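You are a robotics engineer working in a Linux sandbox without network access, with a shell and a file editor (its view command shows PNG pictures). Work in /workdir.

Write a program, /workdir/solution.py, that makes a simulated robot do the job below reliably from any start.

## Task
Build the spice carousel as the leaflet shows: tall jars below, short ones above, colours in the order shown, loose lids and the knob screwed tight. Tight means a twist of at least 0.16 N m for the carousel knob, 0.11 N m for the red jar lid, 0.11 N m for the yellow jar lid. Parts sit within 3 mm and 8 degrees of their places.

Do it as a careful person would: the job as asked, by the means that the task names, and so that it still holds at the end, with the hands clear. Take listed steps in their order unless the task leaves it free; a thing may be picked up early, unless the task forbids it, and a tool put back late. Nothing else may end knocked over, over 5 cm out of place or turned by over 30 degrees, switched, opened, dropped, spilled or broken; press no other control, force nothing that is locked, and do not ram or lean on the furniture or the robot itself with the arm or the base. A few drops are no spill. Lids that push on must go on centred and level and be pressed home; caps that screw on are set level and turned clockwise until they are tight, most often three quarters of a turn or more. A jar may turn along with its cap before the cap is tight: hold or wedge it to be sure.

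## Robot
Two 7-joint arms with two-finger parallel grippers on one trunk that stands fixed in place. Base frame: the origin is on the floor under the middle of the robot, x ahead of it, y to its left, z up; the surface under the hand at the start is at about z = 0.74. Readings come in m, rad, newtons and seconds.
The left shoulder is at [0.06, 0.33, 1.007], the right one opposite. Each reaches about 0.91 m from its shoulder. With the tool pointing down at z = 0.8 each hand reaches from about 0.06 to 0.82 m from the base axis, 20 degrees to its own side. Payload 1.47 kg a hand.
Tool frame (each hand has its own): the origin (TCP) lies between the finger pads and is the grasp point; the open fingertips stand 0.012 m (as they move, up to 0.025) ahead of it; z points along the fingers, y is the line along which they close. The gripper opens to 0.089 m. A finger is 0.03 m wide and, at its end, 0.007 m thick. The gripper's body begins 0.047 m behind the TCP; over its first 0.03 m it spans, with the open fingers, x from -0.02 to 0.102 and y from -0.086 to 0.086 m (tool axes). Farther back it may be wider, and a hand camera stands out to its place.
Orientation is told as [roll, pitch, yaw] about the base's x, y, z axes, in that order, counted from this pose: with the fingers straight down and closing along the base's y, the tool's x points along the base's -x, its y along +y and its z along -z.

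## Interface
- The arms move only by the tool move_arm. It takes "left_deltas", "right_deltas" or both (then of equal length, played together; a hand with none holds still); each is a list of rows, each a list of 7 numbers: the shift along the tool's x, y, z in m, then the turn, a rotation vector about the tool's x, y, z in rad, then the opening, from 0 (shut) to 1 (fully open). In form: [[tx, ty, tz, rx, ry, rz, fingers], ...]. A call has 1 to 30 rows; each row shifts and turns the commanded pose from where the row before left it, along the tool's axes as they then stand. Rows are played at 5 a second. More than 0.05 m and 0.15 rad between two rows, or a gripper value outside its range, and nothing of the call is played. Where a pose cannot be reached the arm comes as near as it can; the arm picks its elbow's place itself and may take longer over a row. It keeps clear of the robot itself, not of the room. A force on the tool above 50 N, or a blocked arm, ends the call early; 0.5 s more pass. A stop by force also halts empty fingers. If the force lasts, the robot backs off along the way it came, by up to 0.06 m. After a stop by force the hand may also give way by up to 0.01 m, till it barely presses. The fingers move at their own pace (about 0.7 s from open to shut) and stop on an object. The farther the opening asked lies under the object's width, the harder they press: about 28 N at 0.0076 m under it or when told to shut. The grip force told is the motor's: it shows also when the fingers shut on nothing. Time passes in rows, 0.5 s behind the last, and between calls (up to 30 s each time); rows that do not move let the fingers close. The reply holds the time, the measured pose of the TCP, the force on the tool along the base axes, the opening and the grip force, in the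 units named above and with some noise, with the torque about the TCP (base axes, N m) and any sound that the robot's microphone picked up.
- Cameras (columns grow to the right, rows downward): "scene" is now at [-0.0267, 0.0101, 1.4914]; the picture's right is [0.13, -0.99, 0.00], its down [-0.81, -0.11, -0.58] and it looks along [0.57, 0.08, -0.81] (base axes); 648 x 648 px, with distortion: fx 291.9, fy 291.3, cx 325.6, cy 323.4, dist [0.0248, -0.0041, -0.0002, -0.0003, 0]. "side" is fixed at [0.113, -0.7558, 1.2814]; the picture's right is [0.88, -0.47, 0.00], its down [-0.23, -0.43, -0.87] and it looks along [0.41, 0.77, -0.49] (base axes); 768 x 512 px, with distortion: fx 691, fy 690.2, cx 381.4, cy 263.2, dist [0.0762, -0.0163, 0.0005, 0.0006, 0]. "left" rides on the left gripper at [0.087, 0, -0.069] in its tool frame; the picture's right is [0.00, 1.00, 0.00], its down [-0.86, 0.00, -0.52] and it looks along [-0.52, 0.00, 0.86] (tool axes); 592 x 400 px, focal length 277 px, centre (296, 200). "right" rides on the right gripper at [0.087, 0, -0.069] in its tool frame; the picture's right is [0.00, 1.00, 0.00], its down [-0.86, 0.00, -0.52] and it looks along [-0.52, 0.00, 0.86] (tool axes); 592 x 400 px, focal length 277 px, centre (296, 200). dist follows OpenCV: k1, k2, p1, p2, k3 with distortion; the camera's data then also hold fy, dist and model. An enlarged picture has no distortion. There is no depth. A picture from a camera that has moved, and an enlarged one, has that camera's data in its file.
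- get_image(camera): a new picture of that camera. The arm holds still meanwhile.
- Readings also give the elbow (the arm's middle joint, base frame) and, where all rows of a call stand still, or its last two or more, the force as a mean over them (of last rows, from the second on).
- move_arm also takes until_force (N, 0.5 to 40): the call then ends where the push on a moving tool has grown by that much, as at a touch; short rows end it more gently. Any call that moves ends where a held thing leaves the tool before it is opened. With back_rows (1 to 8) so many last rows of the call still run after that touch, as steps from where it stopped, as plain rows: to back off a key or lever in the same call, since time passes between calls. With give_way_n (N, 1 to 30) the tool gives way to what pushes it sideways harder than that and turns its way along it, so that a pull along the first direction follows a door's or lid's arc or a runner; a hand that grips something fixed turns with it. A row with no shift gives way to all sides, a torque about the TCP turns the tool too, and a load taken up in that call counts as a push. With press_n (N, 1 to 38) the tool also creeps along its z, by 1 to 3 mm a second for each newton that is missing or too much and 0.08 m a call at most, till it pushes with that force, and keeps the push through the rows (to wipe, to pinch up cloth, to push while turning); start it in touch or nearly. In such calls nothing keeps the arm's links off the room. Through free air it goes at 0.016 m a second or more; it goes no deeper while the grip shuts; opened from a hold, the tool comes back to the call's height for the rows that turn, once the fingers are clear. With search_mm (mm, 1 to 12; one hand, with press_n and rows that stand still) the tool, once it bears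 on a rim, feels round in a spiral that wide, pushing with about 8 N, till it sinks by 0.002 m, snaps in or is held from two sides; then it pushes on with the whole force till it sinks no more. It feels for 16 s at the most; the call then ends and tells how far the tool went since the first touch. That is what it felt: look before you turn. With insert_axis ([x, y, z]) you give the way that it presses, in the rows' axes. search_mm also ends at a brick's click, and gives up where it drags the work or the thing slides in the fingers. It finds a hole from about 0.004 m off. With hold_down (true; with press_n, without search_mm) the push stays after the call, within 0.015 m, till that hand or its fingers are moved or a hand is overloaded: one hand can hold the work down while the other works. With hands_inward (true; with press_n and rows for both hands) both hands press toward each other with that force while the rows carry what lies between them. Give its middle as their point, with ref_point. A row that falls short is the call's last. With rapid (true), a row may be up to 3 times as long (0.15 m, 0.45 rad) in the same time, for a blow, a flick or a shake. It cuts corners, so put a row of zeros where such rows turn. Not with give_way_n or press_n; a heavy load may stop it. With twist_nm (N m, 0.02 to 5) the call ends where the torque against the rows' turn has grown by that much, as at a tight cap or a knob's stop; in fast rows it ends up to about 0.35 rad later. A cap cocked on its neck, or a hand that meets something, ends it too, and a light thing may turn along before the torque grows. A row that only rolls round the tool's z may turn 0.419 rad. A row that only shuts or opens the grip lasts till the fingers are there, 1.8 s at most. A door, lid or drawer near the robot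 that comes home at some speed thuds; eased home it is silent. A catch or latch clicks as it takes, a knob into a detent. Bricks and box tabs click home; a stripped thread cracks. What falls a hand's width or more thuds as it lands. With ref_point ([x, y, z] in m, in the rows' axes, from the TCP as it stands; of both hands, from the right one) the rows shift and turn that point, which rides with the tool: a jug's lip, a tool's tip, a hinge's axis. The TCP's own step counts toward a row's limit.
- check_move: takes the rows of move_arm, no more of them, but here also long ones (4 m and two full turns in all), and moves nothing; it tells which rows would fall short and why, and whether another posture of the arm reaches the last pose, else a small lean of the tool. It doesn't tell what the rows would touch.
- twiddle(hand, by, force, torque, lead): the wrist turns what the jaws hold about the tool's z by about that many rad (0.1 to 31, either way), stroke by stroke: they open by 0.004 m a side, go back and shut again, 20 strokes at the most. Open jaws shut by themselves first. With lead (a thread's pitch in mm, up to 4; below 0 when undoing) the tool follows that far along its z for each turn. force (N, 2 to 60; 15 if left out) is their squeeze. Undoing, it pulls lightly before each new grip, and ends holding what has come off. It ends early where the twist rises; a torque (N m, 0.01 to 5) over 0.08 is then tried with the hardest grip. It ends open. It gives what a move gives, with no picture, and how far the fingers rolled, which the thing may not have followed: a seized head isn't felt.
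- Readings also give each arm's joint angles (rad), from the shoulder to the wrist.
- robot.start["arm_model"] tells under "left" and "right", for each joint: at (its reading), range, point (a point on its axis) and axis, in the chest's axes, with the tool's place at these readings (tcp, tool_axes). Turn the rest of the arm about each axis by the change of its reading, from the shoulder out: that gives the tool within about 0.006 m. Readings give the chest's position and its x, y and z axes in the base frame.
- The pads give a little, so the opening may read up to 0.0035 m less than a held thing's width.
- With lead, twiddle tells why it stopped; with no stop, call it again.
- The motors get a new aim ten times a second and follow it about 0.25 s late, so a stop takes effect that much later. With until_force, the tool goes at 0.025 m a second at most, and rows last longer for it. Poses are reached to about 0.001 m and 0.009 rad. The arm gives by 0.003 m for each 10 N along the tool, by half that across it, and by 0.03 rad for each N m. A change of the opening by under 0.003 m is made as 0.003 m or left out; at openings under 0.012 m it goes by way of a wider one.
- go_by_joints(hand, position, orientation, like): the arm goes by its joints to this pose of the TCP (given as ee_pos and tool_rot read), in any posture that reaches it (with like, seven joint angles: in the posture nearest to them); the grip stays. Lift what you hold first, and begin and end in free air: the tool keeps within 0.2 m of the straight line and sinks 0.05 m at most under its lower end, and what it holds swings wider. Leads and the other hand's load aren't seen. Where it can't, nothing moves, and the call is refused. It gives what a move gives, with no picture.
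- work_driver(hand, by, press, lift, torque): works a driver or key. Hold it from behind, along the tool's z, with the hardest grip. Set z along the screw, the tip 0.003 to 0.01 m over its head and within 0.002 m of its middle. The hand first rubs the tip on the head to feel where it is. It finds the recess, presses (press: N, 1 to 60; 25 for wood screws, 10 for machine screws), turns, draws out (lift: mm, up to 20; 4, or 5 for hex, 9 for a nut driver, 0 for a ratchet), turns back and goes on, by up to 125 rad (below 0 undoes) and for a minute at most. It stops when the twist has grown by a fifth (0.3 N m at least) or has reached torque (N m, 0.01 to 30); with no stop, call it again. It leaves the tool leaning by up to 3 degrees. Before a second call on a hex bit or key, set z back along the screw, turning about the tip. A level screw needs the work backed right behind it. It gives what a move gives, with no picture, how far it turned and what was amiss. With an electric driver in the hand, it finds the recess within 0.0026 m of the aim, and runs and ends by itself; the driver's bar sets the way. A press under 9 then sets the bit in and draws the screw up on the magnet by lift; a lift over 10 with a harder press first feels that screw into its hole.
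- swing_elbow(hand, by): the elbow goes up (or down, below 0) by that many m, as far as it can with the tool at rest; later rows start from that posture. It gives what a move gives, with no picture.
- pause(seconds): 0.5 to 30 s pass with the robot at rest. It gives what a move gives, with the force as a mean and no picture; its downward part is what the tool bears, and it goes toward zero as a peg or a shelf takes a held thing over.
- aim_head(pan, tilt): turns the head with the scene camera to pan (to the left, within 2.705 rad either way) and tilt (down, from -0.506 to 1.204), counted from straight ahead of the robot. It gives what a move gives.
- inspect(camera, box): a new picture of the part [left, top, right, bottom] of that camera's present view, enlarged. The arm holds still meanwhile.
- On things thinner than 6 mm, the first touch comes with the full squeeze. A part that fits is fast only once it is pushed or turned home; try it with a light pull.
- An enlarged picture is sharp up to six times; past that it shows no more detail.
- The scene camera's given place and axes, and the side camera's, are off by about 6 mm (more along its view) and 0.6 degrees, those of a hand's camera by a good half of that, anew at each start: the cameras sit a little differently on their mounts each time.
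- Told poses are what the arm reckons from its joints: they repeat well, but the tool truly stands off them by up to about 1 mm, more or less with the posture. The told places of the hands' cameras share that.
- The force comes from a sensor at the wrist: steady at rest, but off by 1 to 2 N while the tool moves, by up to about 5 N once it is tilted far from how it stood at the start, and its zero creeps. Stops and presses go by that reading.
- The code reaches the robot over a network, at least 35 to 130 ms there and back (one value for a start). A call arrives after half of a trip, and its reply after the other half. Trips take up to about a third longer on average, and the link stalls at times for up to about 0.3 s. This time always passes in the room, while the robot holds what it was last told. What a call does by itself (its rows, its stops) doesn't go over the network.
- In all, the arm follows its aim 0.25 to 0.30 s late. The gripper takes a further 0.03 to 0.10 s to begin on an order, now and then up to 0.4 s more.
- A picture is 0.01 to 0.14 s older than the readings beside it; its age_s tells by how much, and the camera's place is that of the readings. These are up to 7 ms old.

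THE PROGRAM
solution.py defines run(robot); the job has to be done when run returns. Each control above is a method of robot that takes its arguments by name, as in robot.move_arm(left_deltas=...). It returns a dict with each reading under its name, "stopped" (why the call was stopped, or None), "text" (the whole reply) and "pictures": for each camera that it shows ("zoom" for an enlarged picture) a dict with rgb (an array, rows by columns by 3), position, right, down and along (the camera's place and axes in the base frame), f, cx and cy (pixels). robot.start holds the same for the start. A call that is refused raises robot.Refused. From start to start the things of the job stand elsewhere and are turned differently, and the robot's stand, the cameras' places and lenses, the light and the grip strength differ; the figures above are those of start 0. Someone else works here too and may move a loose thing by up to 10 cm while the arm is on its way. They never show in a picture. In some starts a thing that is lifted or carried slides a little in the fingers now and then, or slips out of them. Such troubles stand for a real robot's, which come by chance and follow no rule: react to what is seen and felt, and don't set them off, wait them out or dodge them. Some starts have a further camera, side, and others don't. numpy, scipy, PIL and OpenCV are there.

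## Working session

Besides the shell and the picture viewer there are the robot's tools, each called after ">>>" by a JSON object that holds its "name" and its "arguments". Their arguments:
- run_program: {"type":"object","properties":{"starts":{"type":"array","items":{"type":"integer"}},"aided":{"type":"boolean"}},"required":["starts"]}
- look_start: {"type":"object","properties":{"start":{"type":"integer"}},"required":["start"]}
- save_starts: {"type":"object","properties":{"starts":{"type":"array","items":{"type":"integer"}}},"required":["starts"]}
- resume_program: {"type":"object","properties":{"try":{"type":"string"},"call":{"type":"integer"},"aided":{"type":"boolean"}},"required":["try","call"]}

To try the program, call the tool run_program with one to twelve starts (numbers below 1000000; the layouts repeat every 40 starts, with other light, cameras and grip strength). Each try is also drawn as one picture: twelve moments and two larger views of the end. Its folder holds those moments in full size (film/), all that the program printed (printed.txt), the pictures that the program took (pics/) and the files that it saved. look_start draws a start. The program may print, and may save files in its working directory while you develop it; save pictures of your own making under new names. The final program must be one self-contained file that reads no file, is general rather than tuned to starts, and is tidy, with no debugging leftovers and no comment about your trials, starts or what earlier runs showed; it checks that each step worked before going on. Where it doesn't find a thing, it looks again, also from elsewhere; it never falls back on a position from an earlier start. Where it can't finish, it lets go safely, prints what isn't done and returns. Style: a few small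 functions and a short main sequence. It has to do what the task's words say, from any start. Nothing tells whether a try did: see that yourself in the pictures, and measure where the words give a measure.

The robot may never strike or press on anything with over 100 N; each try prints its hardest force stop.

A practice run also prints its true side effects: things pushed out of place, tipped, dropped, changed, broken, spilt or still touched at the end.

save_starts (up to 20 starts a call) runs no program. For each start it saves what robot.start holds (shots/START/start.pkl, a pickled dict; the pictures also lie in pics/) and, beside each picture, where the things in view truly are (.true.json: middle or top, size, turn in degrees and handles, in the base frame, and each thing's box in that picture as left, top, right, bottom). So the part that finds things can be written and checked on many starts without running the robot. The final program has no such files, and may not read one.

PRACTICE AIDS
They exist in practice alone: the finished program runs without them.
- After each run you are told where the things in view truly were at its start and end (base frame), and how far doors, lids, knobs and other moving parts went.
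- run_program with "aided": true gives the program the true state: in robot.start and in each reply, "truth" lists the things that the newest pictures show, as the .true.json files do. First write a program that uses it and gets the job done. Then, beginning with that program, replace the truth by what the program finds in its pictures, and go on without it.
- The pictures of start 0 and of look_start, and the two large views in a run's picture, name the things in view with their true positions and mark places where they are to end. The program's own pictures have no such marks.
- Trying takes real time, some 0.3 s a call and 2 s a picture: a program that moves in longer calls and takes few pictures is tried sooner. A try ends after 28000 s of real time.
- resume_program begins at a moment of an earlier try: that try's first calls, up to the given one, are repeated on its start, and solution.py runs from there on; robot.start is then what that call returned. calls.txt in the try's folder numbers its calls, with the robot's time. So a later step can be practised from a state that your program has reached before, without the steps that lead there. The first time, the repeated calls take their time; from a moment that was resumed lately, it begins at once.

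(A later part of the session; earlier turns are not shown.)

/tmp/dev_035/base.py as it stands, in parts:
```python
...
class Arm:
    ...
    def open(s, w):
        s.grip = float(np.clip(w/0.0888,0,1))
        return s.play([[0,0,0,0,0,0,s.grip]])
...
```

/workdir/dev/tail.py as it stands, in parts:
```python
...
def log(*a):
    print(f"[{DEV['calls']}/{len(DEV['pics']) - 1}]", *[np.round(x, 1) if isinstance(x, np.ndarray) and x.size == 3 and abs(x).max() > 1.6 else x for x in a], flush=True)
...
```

>>> {"name": "run_program", "arguments": {"starts": [5,6,7,8,9,10,11,12,15,17,18,19]}}

```text
start 5: the program ran to its end; ended at 1959 s after 1295 calls; force stops 0; side effects: none; picture: runs/037_start5/film.png
truly, at the start (base frame, m): carousel foot middle [0.734, 0.042, 0.831], turned -91.0 degrees; glide ring middle [0.487, 0.212, 0.75], turned -82.0 degrees; spacer sleeve middle [0.568, 0.238, 0.781], turned -40.0 degrees; carousel tray middle [0.749, 0.256, 0.761], turned -91.0 degrees; paprika jar middle [0.626, 0.238, 0.787], turned 9.0 degrees; cumin jar middle [0.512, 0.325, 0.787], turned -102.0 degrees; oregano jar middle [0.707, 0.408, 0.788], turned 151.0 degrees; salt jar middle [0.589, 0.398, 0.788], turned -29.0 degrees; pepper jar middle [0.597, 0.472, 0.788], turned -176.0 degrees; garlic jar middle [0.53, 0.129, 0.788], turned -25.0 degrees; carousel tray middle [0.739, -0.174, 0.761], turned -91.0 degrees; chili jar middle [0.721, -0.294, 0.772], turned 95.0 degrees; turmeric jar middle [0.516, -0.201, 0.773], turned -29.0 degrees; coriander jar middle [0.568, -0.113, 0.773], turned -139.0 degrees; thyme jar middle [0.685, -0.367, 0.773], turned 44.0 degrees; cloves jar middle [0.616, -0.384, 0.773], turned 83.0 degrees
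truly, at the end (base frame, m): carousel foot middle [0.734, 0.042, 0.831], turned -92.0 degrees; glide ring middle [0.734, 0.041, 0.768], turned 115.0 degrees; spacer sleeve middle [0.734, 0.041, 0.837], turned -87.0 degrees; carousel tray middle [0.734, 0.042, 0.787], turned 28.0 degrees; paprika jar middle [0.678, 0.043, 0.818], turned 121.0 degrees; cumin jar middle [0.704, -0.007, 0.818], turned 16.0 degrees; oregano jar middle [0.763, -0.009, 0.819], turned -97.0 degrees; salt jar middle [0.793, 0.039, 0.819], turned 65.0 degrees; pepper jar middle [0.766, 0.091, 0.819], turned 41.0 degrees; garlic jar middle [0.708, 0.093, 0.819], turned 131.0 degrees; carousel tray middle [0.734, 0.042, 0.887], turned -32.0 degrees; chili jar middle [0.676, 0.045, 0.903], turned 180.0 degrees; turmeric jar middle [0.703, -0.006, 0.904], turned 23.0 degrees; coriander jar middle [0.763, -0.008, 0.904], turned -55.0 degrees; thyme jar middle [0.793, 0.042, 0.904], turned 106.0 degrees; cloves jar middle [0.766, 0.091, 0.904], turned -27.0 degrees
DONE troubles 2 resurveys 4

start 6: the program ran to its end; ended at 1719 s after 1040 calls; force stops 0; side effects: spice jar thyme broken; picture: runs/037_start6/film.png
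truly, at the start (base frame, m): carousel foot middle [0.682, -0.098, 0.831], turned -93.0 degrees; glide ring middle [0.554, -0.051, 0.75], turned -93.0 degrees; spacer sleeve middle [0.492, -0.111, 0.781], turned -173.0 degrees; carousel tray middle [0.802, 0.104, 0.761], turned -56.0 degrees; paprika jar middle [0.499, 0.336, 0.787], turned -122.0 degrees; cumin jar middle [0.635, 0.094, 0.787], turned -40.0 degrees; oregano jar middle [0.478, 0.171, 0.788], turned -106.0 degrees; salt jar middle [0.494, 0.245, 0.788], turned -49.0 degrees; pepper jar middle [0.446, 0.059, 0.788], turned -165.0 degrees; garlic jar middle [0.647, 0.261, 0.788], turned -39.0 degrees; carousel tray middle [0.68, -0.313, 0.761], turned -93.0 degrees; chili jar middle [0.541, -0.291, 0.772], turned 92.0 degrees; turmeric jar middle [0.458, -0.365, 0.773], turned -23.0 degrees; coriander jar middle [0.487, -0.192, 0.773], turned 136.0 degrees; thyme jar middle [0.631, -0.485, 0.773], turned -75.0 degrees; cloves jar middle [0.55, -0.368, 0.773], turned 59.0 degrees
truly, at the end (base frame, m): carousel foot middle [0.682, -0.098, 0.831], turned -93.0 degrees; glide ring middle [0.682, -0.098, 0.768], turned -170.0 degrees; spacer sleeve middle [0.682, -0.098, 0.837], turned -173.0 degrees; carousel tray middle [0.682, -0.098, 0.787], turned 59.0 degrees; paprika jar middle [0.632, -0.068, 0.818], turned -54.0 degrees; cumin jar middle [0.63, -0.127, 0.818], turned 5.0 degrees; oregano jar middle [0.68, -0.156, 0.819], turned 19.0 degrees; salt jar middle [0.731, -0.13, 0.819], turned 48.0 degrees; pepper jar middle [0.732, -0.071, 0.819], turned -7.0 degrees; garlic jar middle [0.684, -0.041, 0.819], turned -123.0 degrees; carousel tray middle [0.682, -0.097, 0.887], turned -94.0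 degrees; chili jar middle [0.625, -0.094, 0.903], turned 97.0 degrees; turmeric jar middle [0.65, -0.146, 0.904], turned 3.0 degrees; coriander jar middle [0.707, -0.149, 0.904], turned 123.0 degrees; thyme jar middle [6.912, 7.936, -59.98], turned -77.0 degrees; cloves jar middle [0.713, -0.05, 0.904], turned 96.0 degrees
FAILED 20 short jars troubles 5 resurveys 5

start 7: the program ran to its end; ended at 1942 s after 1198 calls; force stops 0; side effects: none; picture: runs/037_start7/film.png
truly, at the start (base frame, m): carousel foot middle [0.686, 0.056, 0.831], turned -92.0 degrees; glide ring middle [0.631, 0.209, 0.75], turned -32.0 degrees; spacer sleeve middle [0.525, 0.013, 0.781], turned 25.0 degrees; carousel tray middle [0.72, 0.38, 0.761], turned 83.0 degrees; paprika jar middle [0.572, 0.317, 0.787], turned -118.0 degrees; cumin jar middle [0.733, 0.207, 0.787], turned 84.0 degrees; oregano jar middle [0.473, 0.315, 0.788], turned 131.0 degrees; salt jar middle [0.557, 0.453, 0.788], turned 149.0 degrees; pepper jar middle [0.439, 0.204, 0.788], turned 96.0 degrees; garlic jar middle [0.463, 0.473, 0.788], turned -119.0 degrees; carousel tray middle [0.689, -0.159, 0.761], turned -92.0 degrees; chili jar middle [0.557, -0.131, 0.772], turned 45.0 degrees; turmeric jar middle [0.445, -0.19, 0.773], turned -130.0 degrees; coriander jar middle [0.552, -0.059, 0.773], turned -119.0 degrees; thyme jar middle [0.517, -0.336, 0.773], turned 22.0 degrees; cloves jar middle [0.545, -0.221, 0.773], turned -153.0 degrees
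truly, at the end (base frame, m): carousel foot middle [0.686, 0.056, 0.831], turned -92.0 degrees; glide ring middle [0.686, 0.056, 0.768], turned -134.0 degrees; spacer sleeve middle [0.685, 0.056, 0.837], turned 58.0 degrees; carousel tray middle [0.686, 0.055, 0.787], turned -101.0 degrees; paprika jar middle [0.63, 0.067, 0.818], turned 87.0 degrees; cumin jar middle [0.648, 0.012, 0.818], turned -157.0 degrees; oregano jar middle [0.705, 0.001, 0.819], turned -41.0 degrees; salt jar middle [0.743, 0.044, 0.819], turned -50.0 degrees; pepper jar middle [0.725, 0.099, 0.819], turned -74.0 degrees; garlic jar middle [0.668, 0.11, 0.819], turned 147.0 degrees; carousel tray middle [0.685, 0.056, 0.887], turned 17.0 degrees; chili jar middle [0.628, 0.068, 0.903], turned 134.0 degrees; turmeric jar middle [0.645, 0.015, 0.904], turned -35.0 degrees; coriander jar middle [0.7, 0.0, 0.904], turned -39.0 degrees; thyme jar middle [0.741, 0.042, 0.904], turned 149.0 degrees; cloves jar middle [0.724, 0.099, 0.904], turned 32.0 degrees
DONE troubles 3 resurveys 6

start 8: the program ran to its end; ended at 1624 s after 1003 calls; force stops 0; side effects: none; picture: runs/037_start8/film.png
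truly, at the start (base frame, m): carousel foot middle [0.654, -0.012, 0.831], turned -90.0 degrees; glide ring middle [0.437, 0.216, 0.75], turned -53.0 degrees; spacer sleeve middle [0.532, 0.031, 0.781], turned 23.0 degrees; carousel tray middle [0.665, 0.203, 0.761], turned -90.0 degrees; paprika jar middle [0.53, 0.207, 0.787], turned 59.0 degrees; cumin jar middle [0.491, 0.388, 0.787], turned 63.0 degrees; oregano jar middle [0.596, 0.408, 0.788], turned -86.0 degrees; salt jar middle [0.624, 0.344, 0.788], turned -100.0 degrees; pepper jar middle [0.529, 0.278, 0.788], turned 29.0 degrees; garlic jar middle [0.493, 0.137, 0.788], turned 106.0 degrees; carousel tray middle [0.662, -0.227, 0.761], turned -90.0 degrees; chili jar middle [0.522, -0.211, 0.772], turned 95.0 degrees; turmeric jar middle [0.625, -0.38, 0.773], turned -106.0 degrees; coriander jar middle [0.51, -0.048, 0.773], turned -180.0 degrees; thyme jar middle [0.465, -0.393, 0.773], turned 130.0 degrees; cloves jar middle [0.552, -0.374, 0.773], turned -114.0 degrees
truly, at the end (base frame, m): carousel foot middle [0.653, -0.011, 0.831], turned -91.0 degrees; glide ring middle [0.654, -0.011, 0.768], turned 73.0 degrees; spacer sleeve middle [0.653, -0.011, 0.837], turned 28.0 degrees; carousel tray middle [0.653, -0.012, 0.787], turned -163.0 degrees; paprika jar middle [0.614, -0.055, 0.818], turned 55.0 degrees; cumin jar middle [0.67, -0.068, 0.818], turned 161.0 degrees; oregano jar middle [0.711, -0.024, 0.819], turned 151.0 degrees; salt jar middle [0.692, 0.032, 0.819], turned 138.0 degrees; pepper jar middle [0.636, 0.042, 0.819], turned -51.0 degrees; garlic jar middle [0.597, 0.0, 0.819], turned 56.0 degrees; carousel tray middle [0.654, -0.011, 0.887], turned -43.0 degrees;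 chili jar middle [0.613, -0.053, 0.903], turned 135.0 degrees; turmeric jar middle [0.67, -0.067, 0.904], turned -96.0 degrees; coriander jar middle [0.71, -0.024, 0.904], turned -164.0 degrees; thyme jar middle [0.693, 0.032, 0.904], turned -178.0 degrees; cloves jar middle [0.637, 0.046, 0.904], turned -57.0 degrees
DONE troubles 0 resurveys 2

start 9: the program ran to its end; ended at 895 s after 619 calls; force stops 4, the hardest at 70 N; side effects: none; picture: runs/037_start9/film.png
truly, at the start (base frame, m): carousel foot middle [0.762, -0.021, 0.831], turned -65.0 degrees; glide ring middle [0.62, -0.024, 0.75], turned 82.0 degrees; spacer sleeve middle [0.599, -0.231, 0.781], turned -145.0 degrees; carousel tray middle [0.747, 0.18, 0.761], turned -89.0 degrees; paprika jar middle [0.567, 0.245, 0.787], turned 82.0 degrees; cumin jar middle [0.712, 0.312, 0.787], turned 179.0 degrees; oregano jar middle [0.512, 0.045, 0.788], turned -120.0 degrees; salt jar middle [0.679, 0.379, 0.788], turned -123.0 degrees; pepper jar middle [0.528, 0.122, 0.788], turned 133.0 degrees; garlic jar middle [0.599, 0.374, 0.788], turned 31.0 degrees; carousel tray middle [0.752, -0.25, 0.761], turned -89.0 degrees; chili jar middle [0.602, -0.333, 0.772], turned 108.0 degrees; turmeric jar middle [0.486, -0.431, 0.773], turned -139.0 degrees; coriander jar middle [0.618, -0.133, 0.773], turned 95.0 degrees; thyme jar middle [0.659, -0.46, 0.773], turned 129.0 degrees; cloves jar middle [0.489, -0.276, 0.773], turned -96.0 degrees
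truly, at the end (base frame, m): carousel foot middle [0.762, -0.021, 0.831], turned -65.0 degrees; glide ring middle [0.762, -0.022, 0.768], turned 170.0 degrees; spacer sleeve middle [0.599, -0.231, 0.781], turned -145.0 degrees; carousel tray middle [0.762, -0.021, 0.787], turned 177.0 degrees; paprika jar middle [0.712, -0.049, 0.818], turned -19.0 degrees; cumin jar middle [0.761, -0.08, 0.818], turned -91.0 degrees; oregano jar middle [0.812, -0.052, 0.819], turned 155.0 degrees; salt jar middle [0.813, 0.006, 0.819], turned 96.0 degrees; pepper jar middle [0.764, 0.037, 0.819], turned 48.0 degrees; garlic jar middle [0.714, 0.009, 0.819], turned -52.0 degrees; carousel tray middle [0.752, -0.25, 0.761], turned -89.0 degrees; chili jar middle [0.602, -0.333, 0.772], turned 108.0 degrees; turmeric jar middle [0.486, -0.431, 0.773], turned -139.0 degrees; coriander jar middle [0.618, -0.133, 0.773], turned 95.0 degrees; thyme jar middle [0.659, -0.46, 0.773], turned 129.0 degrees; cloves jar middle [0.489, -0.276, 0.773], turned -96.0 degrees
FAILED 11 lid of the red open tall jar troubles 8 resurveys 1

start 10: the program ran to its end; ended at 2275 s after 1515 calls; force stops 0; side effects: none; picture: runs/037_start10/film.png
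truly, at the start (base frame, m): carousel foot middle [0.749, -0.012, 0.831], turned -91.0 degrees; glide ring middle [0.619, 0.029, 0.75], turned -91.0 degrees; spacer sleeve middle [0.624, -0.023, 0.781], turned 67.0 degrees; carousel tray middle [0.857, 0.2, 0.761], turned -149.0 degrees; paprika jar middle [0.627, 0.212, 0.787], turned -123.0 degrees; cumin jar middle [0.611, 0.092, 0.787], turned -37.0 degrees; oregano jar middle [0.546, 0.369, 0.788], turned -27.0 degrees; salt jar middle [0.623, 0.323, 0.788], turned -48.0 degrees; pepper jar middle [0.514, 0.155, 0.788], turned -118.0 degrees; garlic jar middle [0.504, 0.28, 0.788], turned -134.0 degrees; carousel tray middle [0.756, -0.227, 0.761], turned -91.0 degrees; chili jar middle [0.616, -0.21, 0.772], turned 94.0 degrees; turmeric jar middle [0.617, -0.278, 0.773], turned -142.0 degrees; coriander jar middle [0.586, -0.124, 0.773], turned 86.0 degrees; thyme jar middle [0.659, -0.394, 0.773], turned 117.0 degrees; cloves jar middle [0.502, -0.252, 0.773], turned -6.0 degrees
truly, at the end (base frame, m): carousel foot middle [0.748, -0.012, 0.831], turned -91.0 degrees; glide ring middle [0.748, -0.013, 0.768], turned -142.0 degrees; spacer sleeve middle [0.748, -0.013, 0.837], turned 59.0 degrees; carousel tray middle [0.748, -0.013, 0.787], turned 162.0 degrees; paprika jar middle [0.691, -0.026, 0.818], turned -167.0 degrees; cumin jar middle [0.731, -0.069, 0.818], turned 56.0 degrees; oregano jar middle [0.787, -0.055, 0.819], turned -51.0 degrees; salt jar middle [0.805, 0.0, 0.819], turned -118.0 degrees; pepper jar middle [0.767, 0.042, 0.819], turned 156.0 degrees; garlic jar middle [0.709, 0.029, 0.819], turned 155.0 degrees; carousel tray middle [0.748, -0.012, 0.887], turned 164.0 degrees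; chili jar middle [0.691, -0.027, 0.903], turned -1.0 degrees; turmeric jar middle [0.731, -0.068, 0.904], turned 108.0 degrees; coriander jar middle [0.789, -0.053, 0.904], turned -10.0 degrees; thyme jar middle [0.805, 0.003, 0.904], turned 66.0 degrees; cloves jar middle [0.764, 0.045, 0.904], turned -96.0 degrees
DONE troubles 4 resurveys 6

start 11: the program ran to its end; ended at 1706 s after 1089 calls; force stops 0; side effects: none; picture: runs/037_start11/film.png
truly, at the start (base frame, m): carousel foot middle [0.73, 0.074, 0.831], turned -90.0 degrees; glide ring middle [0.581, 0.078, 0.75], turned -89.0 degrees; spacer sleeve middle [0.514, -0.079, 0.781], turned 98.0 degrees; carousel tray middle [0.763, 0.329, 0.761], turned -153.0 degrees; paprika jar middle [0.599, 0.354, 0.787], turned 169.0 degrees; cumin jar middle [0.588, 0.273, 0.787], turned -125.0 degrees; oregano jar middle [0.503, 0.154, 0.788], turned -113.0 degrees; salt jar middle [0.518, 0.471, 0.788], turned 126.0 degrees; pepper jar middle [0.497, 0.221, 0.788], turned -6.0 degrees; garlic jar middle [0.504, 0.331, 0.788], turned 8.0 degrees; carousel tray middle [0.741, -0.141, 0.761], turned -90.0 degrees; chili jar middle [0.545, -0.31, 0.772], turned 33.0 degrees; turmeric jar middle [0.5, -0.229, 0.773], turned -97.0 degrees; coriander jar middle [0.615, -0.151, 0.773], turned 87.0 degrees; thyme jar middle [0.625, -0.322, 0.773], turned 47.0 degrees; cloves jar middle [0.493, -0.146, 0.773], turned -91.0 degrees
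truly, at the end (base frame, m): carousel foot middle [0.729, 0.075, 0.831], turned -90.0 degrees; glide ring middle [0.73, 0.075, 0.768], turned -49.0 degrees; spacer sleeve middle [0.73, 0.075, 0.837], turned 78.0 degrees; carousel tray middle [0.73, 0.074, 0.787], turned -30.0 degrees; paprika jar middle [0.672, 0.075, 0.818], turned 64.0 degrees; cumin jar middle [0.701, 0.023, 0.818], turned 22.0 degrees; oregano jar middle [0.76, 0.024, 0.819], turned 0.0 degrees; salt jar middle [0.787, 0.074, 0.819], turned -139.0 degrees; pepper jar middle [0.758, 0.125, 0.819], turned 166.0 degrees; garlic jar middle [0.7, 0.124, 0.819], turned 157.0 degrees; carousel tray middle [0.729, 0.075, 0.887], turned 149.0 degrees; chili jar middle [0.67, 0.077, 0.903], turned -82.0 degrees; turmeric jar middle [0.7, 0.026, 0.904], turned 136.0 degrees; coriander jar middle [0.758, 0.025, 0.904], turned 6.0 degrees; thyme jar middle [0.787, 0.075, 0.904], turned -20.0 degrees; cloves jar middle [0.76, 0.124, 0.904], turned 141.0 degrees
DONE troubles 0 resurveys 3

start 12: the program ran to its end; ended at 2079 s after 1369 calls; force stops 0; side effects: none; picture: runs/037_start12/film.png
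truly, at the start (base frame, m): carousel foot middle [0.694, 0.128, 0.831], turned -90.0 degrees; glide ring middle [0.556, 0.121, 0.75], turned -26.0 degrees; spacer sleeve middle [0.437, 0.163, 0.781], turned -174.0 degrees; carousel tray middle [0.777, 0.338, 0.761], turned -166.0 degrees; paprika jar middle [0.552, 0.402, 0.787], turned -32.0 degrees; cumin jar middle [0.567, 0.284, 0.787], turned -51.0 degrees; oregano jar middle [0.439, 0.525, 0.788], turned 53.0 degrees; salt jar middle [0.646, 0.508, 0.788], turned 34.0 degrees; pepper jar middle [0.438, 0.268, 0.788], turned 169.0 degrees; garlic jar middle [0.486, 0.398, 0.788], turned -84.0 degrees; carousel tray middle [0.703, -0.087, 0.761], turned -90.0 degrees; chili jar middle [0.563, -0.072, 0.772], turned 95.0 degrees; turmeric jar middle [0.489, -0.151, 0.773], turned -158.0 degrees; coriander jar middle [0.455, -0.002, 0.773], turned 22.0 degrees; thyme jar middle [0.595, -0.234, 0.773], turned 144.0 degrees; cloves jar middle [0.478, -0.088, 0.773], turned 87.0 degrees
truly, at the end (base frame, m): carousel foot middle [0.694, 0.128, 0.831], turned -90.0 degrees; glide ring middle [0.695, 0.128, 0.768], turned -151.0 degrees; spacer sleeve middle [0.694, 0.128, 0.837], turned -150.0 degrees; carousel tray middle [0.694, 0.128, 0.787], turned -27.0 degrees; paprika jar middle [0.636, 0.126, 0.818], turned 54.0 degrees; cumin jar middle [0.667, 0.076, 0.818], turned 19.0 degrees; oregano jar middle [0.725, 0.079, 0.819], turned 159.0 degrees; salt jar middle [0.753, 0.13, 0.819], turned -166.0 degrees; pepper jar middle [0.721, 0.179, 0.819], turned -34.0 degrees; garlic jar middle [0.663, 0.176, 0.819], turned -150.0 degrees; carousel tray middle [0.694, 0.128, 0.887], turned 31.0 degrees; chili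 jar middle [0.636, 0.129, 0.903], turned -110.0 degrees; turmeric jar middle [0.666, 0.078, 0.904], turned -44.0 degrees; coriander jar middle [0.723, 0.078, 0.904], turned 132.0 degrees; thyme jar middle [0.752, 0.129, 0.904], turned -114.0 degrees; cloves jar middle [0.722, 0.18, 0.904], turned -131.0 degrees
DONE troubles 4 resurveys 6

start 15: the program ran to its end; ended at 1999 s after 1214 calls; force stops 0; side effects: none; picture: runs/037_start15/film.png
truly, at the start (base frame, m): carousel foot middle [0.738, 0.05, 0.831], turned -88.0 degrees; glide ring middle [0.466, 0.373, 0.75], turned 163.0 degrees; spacer sleeve middle [0.629, -0.265, 0.781], turned 65.0 degrees; carousel tray middle [0.755, 0.273, 0.761], turned 13.0 degrees; paprika jar middle [0.596, 0.324, 0.787], turned 171.0 degrees; cumin jar middle [0.603, 0.164, 0.787], turned 97.0 degrees; oregano jar middle [0.495, 0.44, 0.788], turned 96.0 degrees; salt jar middle [0.645, 0.457, 0.788], turned 151.0 degrees; pepper jar middle [0.521, 0.201, 0.788], turned 134.0 degrees; garlic jar middle [0.518, 0.281, 0.788], turned 134.0 degrees; carousel tray middle [0.757, -0.164, 0.761], turned -88.0 degrees; chili jar middle [0.718, -0.306, 0.772], turned -22.0 degrees; turmeric jar middle [0.518, -0.126, 0.773], turned -168.0 degrees; coriander jar middle [0.525, 0.132, 0.773], turned 93.0 degrees; thyme jar middle [0.494, -0.275, 0.773], turned -88.0 degrees; cloves jar middle [0.639, -0.333, 0.773], turned 146.0 degrees
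truly, at the end (base frame, m): carousel foot middle [0.738, 0.05, 0.831], turned -88.0 degrees; glide ring middle [0.737, 0.051, 0.768], turned -87.0 degrees; spacer sleeve middle [0.737, 0.05, 0.837], turned 114.0 degrees; carousel tray middle [0.737, 0.05, 0.787], turned -27.0 degrees; paprika jar middle [0.68, 0.048, 0.818], turned 176.0 degrees; cumin jar middle [0.71, -0.002, 0.818], turned 76.0 degrees; oregano jar middle [0.77, 0.002, 0.819], turned -131.0 degrees; salt jar middle [0.795, 0.055, 0.819], turned -63.0 degrees; pepper jar middle [0.763, 0.102, 0.819], turned 41.0 degrees; garlic jar middle [0.705, 0.099, 0.819], turned 82.0 degrees; carousel tray middle [0.738, 0.05, 0.887], turned 93.0 degrees; chili jar middle [0.68, 0.045, 0.903], turned -18.0 degrees; turmeric jar middle [0.711, -0.002, 0.904], turned 54.0 degrees; coriander jar middle [0.771, 0.001, 0.904], turned -120.0 degrees; thyme jar middle [0.797, 0.053, 0.904], turned 104.0 degrees; cloves jar middle [0.765, 0.101, 0.904], turned 21.0 degrees
DONE troubles 3 resurveys 5

start 17: the program ran to its end; ended at 1436 s after 989 calls; force stops 0; side effects: none; picture: runs/037_start17/film.png
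truly, at the start (base frame, m): carousel foot middle [0.691, 0.047, 0.831], turned -91.0 degrees; glide ring middle [0.561, 0.089, 0.75], turned -91.0 degrees; spacer sleeve middle [0.449, 0.184, 0.781], turned -31.0 degrees; carousel tray middle [0.704, 0.262, 0.761], turned -91.0 degrees; paprika jar middle [0.671, 0.394, 0.787], turned 117.0 degrees; cumin jar middle [0.507, 0.266, 0.787], turned -80.0 degrees; oregano jar middle [0.556, 0.337, 0.788], turned -130.0 degrees; salt jar middle [0.452, 0.344, 0.788], turned 11.0 degrees; pepper jar middle [0.586, 0.48, 0.788], turned -115.0 degrees; garlic jar middle [0.492, 0.45, 0.788], turned 44.0 degrees; carousel tray middle [0.698, -0.168, 0.761], turned -91.0 degrees; chili jar middle [0.585, -0.399, 0.77], turned 0.0 degrees; turmeric jar middle [0.683, -0.306, 0.773], turned 78.0 degrees; coriander jar middle [0.53, 0.186, 0.773], turned -92.0 degrees; thyme jar middle [0.493, -0.328, 0.773], turned -43.0 degrees; cloves jar middle [0.526, -0.219, 0.773], turned -86.0 degrees
truly, at the end (base frame, m): carousel foot middle [0.691, 0.047, 0.831], turned -91.0 degrees; glide ring middle [0.691, 0.047, 0.768], turned 3.0 degrees; spacer sleeve middle [0.691, 0.047, 0.837], turned -12.0 degrees; carousel tray middle [0.691, 0.047, 0.787], turned -103.0 degrees; paprika jar middle [0.651, 0.004, 0.818], turned 157.0 degrees; cumin jar middle [0.71, -0.009, 0.818], turned -99.0 degrees; oregano jar middle [0.748, 0.034, 0.819], turned 23.0 degrees; salt jar middle [0.729, 0.089, 0.819], turned -25.0 degrees; pepper jar middle [0.674, 0.101, 0.819], turned 165.0 degrees; garlic jar middle [0.634, 0.058, 0.819], turned 2.0 degrees; carousel tray middle [0.692, 0.046, 0.887], turned 18.0 degrees; chili jar middle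 [0.652, 0.004, 0.903], turned 82.0 degrees; turmeric jar middle [0.709, -0.01, 0.904], turned -168.0 degrees; coriander jar middle [0.748, 0.033, 0.904], turned -24.0 degrees; thyme jar middle [0.729, 0.09, 0.904], turned 83.0 degrees; cloves jar middle [0.674, 0.102, 0.904], turned 15.0 degrees
DONE troubles 1 resurveys 3

start 18: the program ran to its end; ended at 1709 s after 1136 calls; force stops 0; side effects: none; picture: runs/037_start18/film.png
truly, at the start (base frame, m): carousel foot middle [0.747, -0.045, 0.831], turned -90.0 degrees; glide ring middle [0.617, -0.005, 0.75], turned -90.0 degrees; spacer sleeve middle [0.555, -0.265, 0.781], turned 147.0 degrees; carousel tray middle [0.771, 0.196, 0.761], turned -7.0 degrees; paprika jar middle [0.581, 0.201, 0.787], turned -33.0 degrees; cumin jar middle [0.62, 0.132, 0.787], turned 10.0 degrees; oregano jar middle [0.69, 0.359, 0.788], turned 118.0 degrees; salt jar middle [0.604, 0.335, 0.788], turned 46.0 degrees; pepper jar middle [0.505, 0.364, 0.788], turned -84.0 degrees; garlic jar middle [0.511, 0.201, 0.788], turned 164.0 degrees; carousel tray middle [0.783, -0.293, 0.761], turned -91.0 degrees; chili jar middle [0.494, -0.434, 0.772], turned 172.0 degrees; turmeric jar middle [0.621, -0.233, 0.773], turned -97.0 degrees; coriander jar middle [0.617, -0.165, 0.773], turned -117.0 degrees; thyme jar middle [0.616, -0.502, 0.77], turned -47.0 degrees; cloves jar middle [0.504, -0.334, 0.773], turned 37.0 degrees
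truly, at the end (base frame, m): carousel foot middle [0.746, -0.044, 0.831], turned -89.0 degrees; glide ring middle [0.746, -0.044, 0.768], turned -17.0 degrees; spacer sleeve middle [0.745, -0.044, 0.837], turned 171.0 degrees; carousel tray middle [0.746, -0.044, 0.787], turned -38.0 degrees; paprika jar middle [0.69, -0.035, 0.818], turned -35.0 degrees; cumin jar middle [0.71, -0.089, 0.818], turned 0.0 degrees; oregano jar middle [0.767, -0.097, 0.819], turned -146.0 degrees; salt jar middle [0.804, -0.051, 0.819], turned -89.0 degrees; pepper jar middle [0.782, 0.001, 0.819], turned 140.0 degrees; garlic jar middle [0.725, 0.009, 0.819], turned 135.0 degrees; carousel tray middle [0.746, -0.043, 0.887], turned 21.0 degrees; chili jar middle [0.689, -0.033, 0.903], turned -57.0 degrees; turmeric jar middle [0.709, -0.088, 0.904], turned 21.0 degrees; coriander jar middle [0.765, -0.098, 0.904], turned 9.0 degrees; thyme jar middle [0.802, -0.053, 0.904], turned -148.0 degrees; cloves jar middle [0.782, 0.003, 0.904], turned 167.0 degrees
DONE troubles 0 resurveys 2

start 19: the program ran to its end; ended at 2189 s after 1532 calls; force stops 0; side effects: none; picture: runs/037_start19/film.png
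truly, at the start (base frame, m): carousel foot middle [0.745, 0.011, 0.831], turned -87.0 degrees; glide ring middle [0.831, 0.152, 0.75], turned -31.0 degrees; spacer sleeve middle [0.673, 0.15, 0.781], turned 160.0 degrees; carousel tray middle [0.752, 0.297, 0.761], turned 11.0 degrees; paprika jar middle [0.499, 0.392, 0.787], turned -133.0 degrees; cumin jar middle [0.61, 0.214, 0.787], turned -100.0 degrees; oregano jar middle [0.472, 0.305, 0.788], turned -93.0 degrees; salt jar middle [0.585, 0.393, 0.788], turned 126.0 degrees; pepper jar middle [0.499, 0.195, 0.788], turned -17.0 degrees; garlic jar middle [0.602, 0.283, 0.788], turned -81.0 degrees; carousel tray middle [0.765, -0.203, 0.761], turned -87.0 degrees; chili jar middle [0.575, -0.194, 0.772], turned 19.0 degrees; turmeric jar middle [0.513, -0.349, 0.773], turned -167.0 degrees; coriander jar middle [0.602, -0.064, 0.773], turned -73.0 degrees; thyme jar middle [0.601, -0.391, 0.773], turned -88.0 degrees; cloves jar middle [0.686, -0.364, 0.773], turned 145.0 degrees
truly, at the end (base frame, m): carousel foot middle [0.745, 0.011, 0.831], turned -87.0 degrees; glide ring middle [0.745, 0.011, 0.768], turned -116.0 degrees; spacer sleeve middle [0.744, 0.011, 0.837], turned 149.0 degrees; carousel tray middle [0.745, 0.011, 0.787], turned -89.0 degrees; paprika jar middle [0.686, 0.009, 0.818], turned 112.0 degrees; cumin jar middle [0.718, -0.04, 0.818], turned -38.0 degrees; oregano jar middle [0.776, -0.038, 0.819], turned 126.0 degrees; salt jar middle [0.803, 0.013, 0.819], turned -30.0 degrees; pepper jar middle [0.772, 0.063, 0.819], turned -106.0 degrees; garlic jar middle [0.716, 0.061, 0.819], turned -149.0 degrees; carousel tray middle [0.745, 0.01, 0.887], turned 31.0 degrees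; chili jar middle [0.686, 0.01, 0.903], turned 177.0 degrees; turmeric jar middle [0.717, -0.041, 0.904], turned -6.0 degrees; coriander jar middle [0.774, -0.04, 0.904], turned 23.0 degrees; thyme jar middle [0.803, 0.01, 0.904], turned 58.0 degrees; cloves jar middle [0.772, 0.061, 0.904], turned -89.0 degrees
DONE troubles 7 resurveys 9
```

```bash
cd /workdir; cp -r dev /tmp/dev_037; for d in runs/037_*; do echo "## $(basename $d)"; grep -B1 -E "^Trouble" $d/log.txt | grep -v '^--' | cut -c1-150; done
```

```text
## 037_start10
   ! 386 left ['(row 1: the arm would meet the other arm; short by 0.018 m and 0.0 rad)']
Trouble: the left arm falls short
   ! 479 left ['(row 1: the arm would meet the other arm; short by 0.018 m and 0.0 rad)']
Trouble: the left arm falls short
   ! 683 left ['(row 1: the arm would meet the other arm; short by 0.019 m and 0.0 rad)']
Trouble: the left arm falls short
[900/135]    lowered True [0.2 1.4 8.4] [0.3 0.3 1. ]
Trouble: the yellow short jar doesn't go on to its seat
## 037_start11
## 037_start12
[543/80]    refit wood foot 0.31 [ 1.7 -0.6] 0.0 [0.6961 0.1268 0.746 ] [ 0. -0.] 0.0
Trouble: the wood foot isn't where it should be
[577/93]    refit wood foot 0.44 [2.  0.6] 0.0 [0.6961 0.1285 0.746 ] [ 0. -0.] 0.0
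Trouble: the wood foot isn't where it should be
[792/129]    lowered True [ 0.7  0.4 11.1] [ 1.1 -1.6  1.6]
Trouble: the white short jar doesn't go on to its seat
[868/146]    lowered True [0.6 0.1 6.6] [ 1.4 -1.7  1.5]
Trouble: the white short jar doesn't go on to its seat
## 037_start15
[110/24] take blue tall jar [0.6453 0.4565 0.788 ] left hold 1 head -0.0 -0.94 cost 0.0 0.05
Trouble: the left arm was stopped: stopped in row 6 (left hand): the held thing left the tool; the commanded pose is now the measured one
[173/40] take red open tall jar [0.5956 0.3243 0.787 ] left hold 0 head 0.26 0.65 cost 0.0 0.08
Trouble: the left arm was stopped: stopped in row 2 (left hand): the held thing left the tool; the commanded pose is now the measured one
   ! 738 right ['(row 1: joint 1 at its end (1 is at the shoulder); short by 0.022 m and 0.0 rad)']
Trouble: the right arm falls short
## 037_start17
[554/80]    refit wood foot 0.27 [ 1.8 -0.7] 0.0 [0.6924 0.0456 0.746 ] [0. 0.] -0.0
Trouble: the wood foot isn't where it should be
## 037_start18
## 037_start19
   ! 369 left ['(row 1: the arm would meet the other arm; short by 0.023 m and 0.0 rad)']
Trouble: the left arm falls short
[446/65] take red lid [0.497  0.1037 0.753 ] left hold 2 head -0.52 -0.3 cost 0.0 0.04
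Trouble: the left hand closed to 0.0000 m, not on something 0.0430 m wide
   ! 603 left ['(row 1: the arm would meet the other arm; short by 0.022 m and 0.0 rad)']
Trouble: the left arm falls short
[823/127]    lowered True [0.6 0.7 8.4] [-1.2 -0.4  1.4]
Trouble: the white short jar doesn't go on to its seat
[904/144]    lowered True [0.7 1.  8.5] [-1.1 -0.1  0.9]
Trouble: the yellow short jar doesn't go on to its seat
[981/161]    lowered True [0.3 1.3 8.3] [-0.7 -0.4  0.6]
Trouble: the yellow short jar doesn't go on to its seat
   ! 1396 left ['(row 1: the arm is stretched; short by 0.031 m and 0.0 rad)']
Trouble: the left arm falls short
## 037_start5
[103/24] take blue tall jar [0.5896 0.3978 0.788 ] left hold 0 head 0.0 -0.53 cost 0.0 0.04
Trouble: the left hand closed to 0.0000 m, not on something 0.0420 m wide
[739/108]    lowered True [ 0.6  0.4 10.4] [0.  0.4 1.3]
Trouble: the blue short jar doesn't go on to its seat
## 037_start6
[620/88]    lowered True [0.4 0.8 8.8] [ 0.5 -0.1 -0.3]
Trouble: the white short jar doesn't go on to its seat
   ! 795 right ['heard: thud']
Trouble: the right arm was stopped: stopped in row 7 (right hand): the held thing left the tool; the commanded pose is now the measured one
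[872/153]    confirm blue short jar 0.04 [  -2.5   -1.4 -176.4] 0.0 white
Trouble: can't find the blue short jar
[952/189]    confirm blue short jar 0.04 [  -1.5   -1.2 -176.4] 0.0 white
Trouble: can't find the blue short jar
[1032/225]    confirm blue short jar 0.04 [  -0.9   -1.2 -176.4] 0.0 white
Trouble: can't find the blue short jar
## 037_start7
[562/91]    refit wood foot 0.43 [ 1.5 -0.4] 0.0 [0.6889 0.056  0.746 ] [0. 0.] -0.0
Trouble: the wood foot isn't where it should be
[596/104]    refit wood foot 0.26 [1.2 1.2] 0.0 [0.6883 0.0569 0.746 ] [0. 0.] -0.0
Trouble: the wood foot isn't where it should be
[680/123] take black short jar [ 0.5447 -0.221   0.773 ] right hold 0 head -0.0 0.16 cost 0.0 0.08
Trouble: the right arm was stopped: stopped in row 5 (right hand): the held thing left the tool; the commanded pose is now the measured one
## 037_start8
## 037_start9
   ! 467 right ['(row 1: the arm would meet the other arm; short by 0.029 m and 0.0 rad)']
Trouble: the right arm falls short
   ! 469 left ['(row 2: the arm would meet the other arm; short by 0.01 m and 0.0 rad)', 'stops so far: 1']
Trouble: the left arm was stopped: stopped in row 3 (left hand): the arm was blocked (arm near the other arm); the commanded pose is now the measured 
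   ! 473 left ['stops so far: 2']
Trouble: the left arm was stopped: stopped in row 1 (left hand): the arm was blocked (arm near the other arm); the commanded pose is now the measured 
   ! 603 right ['(row 1: the arm would meet the other arm; short by 0.026 m and 0.0 rad)', 'stops so far: 2']
Trouble: the right arm falls short
   ! 607 left ['stops so far: 3, the hardest at 70 N']
Trouble: the left arm was stopped: stopped in row 3 (right hand): the force on the tool passed its limit at 70 N (the readings are from after the stop
   ! 611 left ['stops so far: 4, the hardest at 70 N']
Trouble: the left arm was stopped: stopped in row 3 (right hand): the force on the tool passed its limit at 69 N (the readings are from after the stop
   ! 615 left ['stops so far: 5, the hardest at 70 N']
Trouble: the left arm was stopped: stopped in row 3 (right hand): the force on the tool passed its limit at 66 N (the readings are from after the stop
   ! 619 left ['stops so far: 6, the hardest at 70 N']
Trouble: the left arm was stopped: stopped in row 3 (right hand): the force on the tool passed its limit at 66 N (the readings are from after the stop
```

```bash
cd /workdir; grep -n -B4 -A3 "held thing left" runs/037_start{6,15,7}/log.txt | cut -c1-230; grep -E "^ *79[0-9]" runs/037_start6/calls.txt | cut -c1-200;  awk '$1>=788 && $1<=796 {print $1, $25,$26,$27, $28,$29,$30}' runs/037_start6/joints.txt; grep -h "heard" runs/037*/log.txt
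```

```text
runs/037_start6/log.txt-205-== 20 short jars call 781 clock 1173.8 real 897
runs/037_start6/log.txt-206-[781/116] costs blue 0.24
runs/037_start6/log.txt-207-[781/116] take blue short jar [ 0.6311 -0.4845  0.773 ] right hold 0 head 0.0 0.99 cost 0.0 0.02
runs/037_start6/log.txt-208-   ! 795 right ['heard: thud']
runs/037_start6/log.txt:209:Trouble: the right arm was stopped: stopped in row 7 (right hand): the held thing left the tool; the commanded pose is now the measured one
runs/037_start6/log.txt-210-   ! 796 right ['heard: crash']
runs/037_start6/log.txt-211-[800/117] resurvey
runs/037_start6/log.txt-212-[824/129]    refit wood tray 0.83 [0.  0.7] 0.2 [ 0.6823 -0.0971  0.872 ] [-0.002 -0.004] 3.082
--
runs/037_start15/log.txt-22-[110/24]    refit white tall jar 1.13 [ 1.9 -0.7] -0.2 [0.6871 0.0727 0.7744] [-0.069  0.037] -2.507
runs/037_start15/log.txt-23-== 3 tall jars call 110 clock 185.8 real 197
runs/037_start15/log.txt-24-[110/24] costs blue 0.31 green 1.20 red 0.36 black 0.34 yellow 0.31
runs/037_start15/log.txt-25-[110/24] take blue tall jar [0.6453 0.4565 0.788 ] left hold 1 head -0.0 -0.94 cost 0.0 0.05
runs/037_start15/log.txt:26:Trouble: the left arm was stopped: stopped in row 6 (left hand): the held thing left the tool; the commanded pose is now the measured one
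runs/037_start15/log.txt-27-[126/25] resurvey
runs/037_start15/log.txt-28-[150/37]    refit wood tray 1.01 [0.1 0.1] 0.4 [0.7385 0.05   0.772 ] [-0.043  0.023] -2.51
runs/037_start15/log.txt-29-[150/37]    riders white 1.01
--
runs/037_start15/log.txt-37-[173/40]    refit yellow open tall jar 1.13 [0.4 0.1] 0.4 [ 0.7459 -0.007   0.777 ] [-0.038 -0.018] -2.495
runs/037_start15/log.txt-38-== 4 tall jars call 173 clock 293.5 real 287
runs/037_start15/log.txt-39-[173/40] costs blue 0.33 green inf red 0.31 black 0.32
runs/037_start15/log.txt-40-[173/40] take red open tall jar [0.5956 0.3243 0.787 ] left hold 0 head 0.26 0.65 cost 0.0 0.08
runs/037_start15/log.txt:41:Trouble: the left arm was stopped: stopped in row 2 (left hand): the held thing left the tool; the commanded pose is now the measured one
runs/037_start15/log.txt-42-[191/41] resurvey
runs/037_start15/log.txt-43-[215/53]    refit wood tray 1.01 [-0.4 -0.3] 0.2 [0.7382 0.0501 0.772 ] [-0.028 -0.02 ] -2.502
runs/037_start15/log.txt-44-[215/53]    riders white 1.05 yellow 0.99
--
runs/037_start7/log.txt-180-[680/123]    refit yellow short jar 1.0 [ 1.4 -0.5] 1.3 [0.6514 0.1001 0.8745] [-0.04   0.035] 1.203
runs/037_start7/log.txt-181-== 16 short jars call 680 clock 1053.4 real 828
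runs/037_start7/log.txt-182-[680/123] costs green 0.28 red 0.31 black 0.26 white 0.31 blue 0.26
runs/037_start7/log.txt-183-[680/123] take black short jar [ 0.5447 -0.221   0.773 ] right hold 0 head -0.0 0.16 cost 0.0 0.08
runs/037_start7/log.txt:184:Trouble: the right arm was stopped: stopped in row 5 (right hand): the held thing left the tool; the commanded pose is now the measured one
runs/037_start7/log.txt-185-[699/124] resurvey
runs/037_start7/log.txt-186-[723/136]    refit wood tray 0.95 [0.3 0.4] 0.3 [0.687  0.0558 0.872 ] [-0.017  0.031] 1.201
runs/037_start7/log.txt-187-[723/136]    riders yellow 0.87
790 1185.4 s move_arm
791 1186.5 s move_arm
792 1187.6 s move_arm
793 1189.2 s move_arm
794 1190.2 s move_arm
795 1192.3 s move_arm
796 1193.3 s move_arm
797 1194.6 s move_arm
798 1196.0 s move_arm
799 1197.1 s move_arm
788 0.619 -0.483 0.845 0.004 0.358 3.011
789 0.620 -0.483 0.794 -0.005 0.349 3.009
790 0.620 -0.484 0.794 -0.005 0.349 3.009
791 0.619 -0.483 0.794 0.003 0.349 3.012
792 0.620 -0.484 0.794 0.003 0.349 3.011
793 0.620 -0.484 0.794 0.005 0.349 3.014
794 0.620 -0.485 0.825 0.003 0.349 3.014
795 0.627 -0.464 0.971 0.009 0.347 3.077
796 0.627 -0.464 0.971 0.009 0.348 3.081
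   ! 795 right ['heard: thud']
   ! 796 right ['heard: crash']
```

```bash
cd /workdir; python3 - <<'E'
import re,glob,numpy as np
for f in sorted(glob.glob('runs/037*/log.txt')):
    L=open(f).read().split('\n'); last=''
    for i,l in enumerate(L):
        if ' take ' in l: last=' '.join(l.split()[2:5])
        if 'in hand' in l:
            v=[float(x) for x in re.findall(r'-?\d+\.\d*',l.split('in hand')[1])]
            d=np.array(v[1:4]); r=np.array(v[4:7]); los=np.array([-.6,0,.8])
            if np.linalg.norm(d-(d@los)*los)>2.2 or abs(d@los)>4.5 or np.linalg.norm(r)>.07 or v[0]<.5:
                print(f[9:16],last,l[:100], [x.split('lowered')[1][:32] for x in L[i:i+5] if 'lowered' in x][:1])
E
```

```text
start10 black short jar [947/149]    in hand 1.05 [-1.2  0.5 -2.6] [-0.0189 -0.1038 -0.0071] 0.0419 [' True [0.6 0.1 7.7] [0.2 0.3 0.8']
start10 black short jar [955/150]    in hand 1.06 [-0.9  0.3 -2.6] [-0.0144 -0.0995 -0.0054] 0.0419 [' True [-0.2  0.4  7.5] [0.3 0.  ']
start10 black short jar [963/151]    in hand 1.1 [-0.6  0.1 -2.6] [-0.0094 -0.093  -0.0036] 0.0419 [' True [0.3 0.3 7.1] [0.5 0.6 0.7']
start10 black short jar [971/152]    in hand 1.03 [-0.3  0.1 -2.5] [-0.0089 -0.0877 -0.0034] 0.0419 [' False [ 0.877   0.5816 -0.8293]']
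start12 blue tall jar [163/32]    in hand 0.91 [-2.5 -0.6 -2.3] [ 0.0032 -0.0598  0.001 ] 0.0419 [' False [-0.2553  0.3365 -0.6731]']
start12 white short jar [772/127]    in hand 0.81 [ 0.4 -0.2  3.6] [0.0043 0.0428 0.0028] 0.0429 [' True [ 0.2 -0.1 11.2] [ 1.2 -1.']
start12 white short jar [780/128]    in hand 1.03 [-5.3 -0.5 10.6] [0.0072 0.0289 0.0045] 0.0424 [' True [ 0.2  0.7 11.3] [ 1.2 -1.']
start12 white short jar [842/143]    in hand 0.89 [-5.4  0.2  5.6] [-0.0017 -0.0063 -0.0016] 0.0419 [' True [ 0.4 -0.5  6.8] [ 1.6 -1.']
start12 white short jar [850/144]    in hand 0.89 [-5.5  0.2  5.6] [-0.0016 -0.0063 -0.0015] 0.0419 [' True [0.7 0.6 6.6] [ 1.5 -1.5  ']
start12 white short jar [856/145]    in hand 0.84 [-5.4  0.2  5.6] [-0.0017 -0.0063 -0.0016] 0.0419 [' True [0.6 0.3 6.6] [ 1.6 -1.4  ']
start12 white short jar [864/146]    in hand 0.84 [-5.4  0.2  5.5] [-0.0017 -0.0063 -0.0016] 0.0419 [' True [0.6 0.1 6.6] [ 1.4 -1.7  ']
start15 green short jar [784/131]    in hand 1.09 [ 0.5 -0.1 -2.4] [ 0.0044 -0.0715  0.0016] 0.0422 [' False [ 0.076  -0.0441 -0.5359]']
start18 white ring [ [46/16]    in hand 0.88 [-2.7  0.3 -1.1] [-0.0152 -0.0332 -0.0117] 0.0372 [' False [ 1.9 -0.9 -1.6] [ 3.5 -2']
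start18 red open short [689/98]    in hand 0.97 [-7.  -0.9 -3.2] [ 0.0168 -0.1527  0.0113] 0.0416 [' False [-0.172   0.7045 -0.289 ]']
start18 white short jar [744/106]    in hand 1.05 [ 1.8 -0.8  1.3] [0.0128 0.033  0.0077] 0.0425 [' False [ 0.3451  0.3369 -0.408 ]']
start19 red open tall [122/26]    in hand 0.95 [-11.7   1.4  -3.2] [-0.0175 -0.1396 -0.0113] 0.042 [' False [ 0.6159 -0.3871 -0.5296]']
start19 green tall jar [171/32]    in hand 1.14 [-1.7  3.6 -0.7] [-0.034  -0.0166 -0.0209] 0.0425 [' False [-0.1382 -0.3596 -1.2831]']
start19 blue tall jar [196/35]    in hand 1.16 [-1.2  1.9 -0.3] [-0.018  -0.0123 -0.011 ] 0.0429 [' False [ 0.2025  0.2378 -0.4862]']
start19 red lid [0.567 [499/80]    in hand 0.89 [-1.0277  0.1051  0.9548] [ 0.0158 -0.1898  0.0045] 0.0425 [' False [0.5 0.4 2.3] [-1.3  0.9 ']
start19 yellow short jar [881/142]    in hand 1.05 [ 0.3 -0.4 -3. ] [ 0.0182 -0.0683  0.0068] 0.042 [' True [0.8 1.3 8.5] [-1.  -0.3  ']
start19 yellow short jar [890/143]    in hand 1.01 [ 0.3 -0.5 -3. ] [ 0.0192 -0.0699  0.0072] 0.042 [' True [0.2 1.2 8.3] [-1.3  0.   ']
start5/ blue short jar [725/107]    in hand 0.95 [-2.  -1.1  4.9] [0.0057 0.0079 0.0035] 0.0432 [' True [ 0.8  0.7 10.4] [0.2 0.5 ']
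start5/ blue short jar [734/108]    in hand 0.94 [-2.2 -0.9  5.3] [0.0053 0.0082 0.0033] 0.0432 [' True [ 0.6  0.4 10.4] [0.  0.4 ']
start5/ red open short [788/122]    in hand 1.02 [-3.1 -0.8  3.7] [ 0.0036 -0.0172  0.0022] 0.0413 [' False [-0.335  -0.3969 -0.8166]']
start6/ red open tall [143/29]    in hand 1.13 [-12.4   0.1  -7.7] [-0.0013 -0.1915 -0.0008] 0.042 [' False [-0.9162 -0.0995 -0.8129]']
start7/ red open tall [169/32]    in hand 1.15 [ 0.6 -1.5  2.4] [0.0104 0.0249 0.0097] 0.0412 [' False [-0.28    0.2526 -0.6591]']
start9/ white tall jar [194/35]    in hand 1.08 [-2.1 -0.3 -1.1] [ 0.004  -0.0297  0.0063] 0.0428 [' False [-0.3418 -0.1691 -0.5844]']
```

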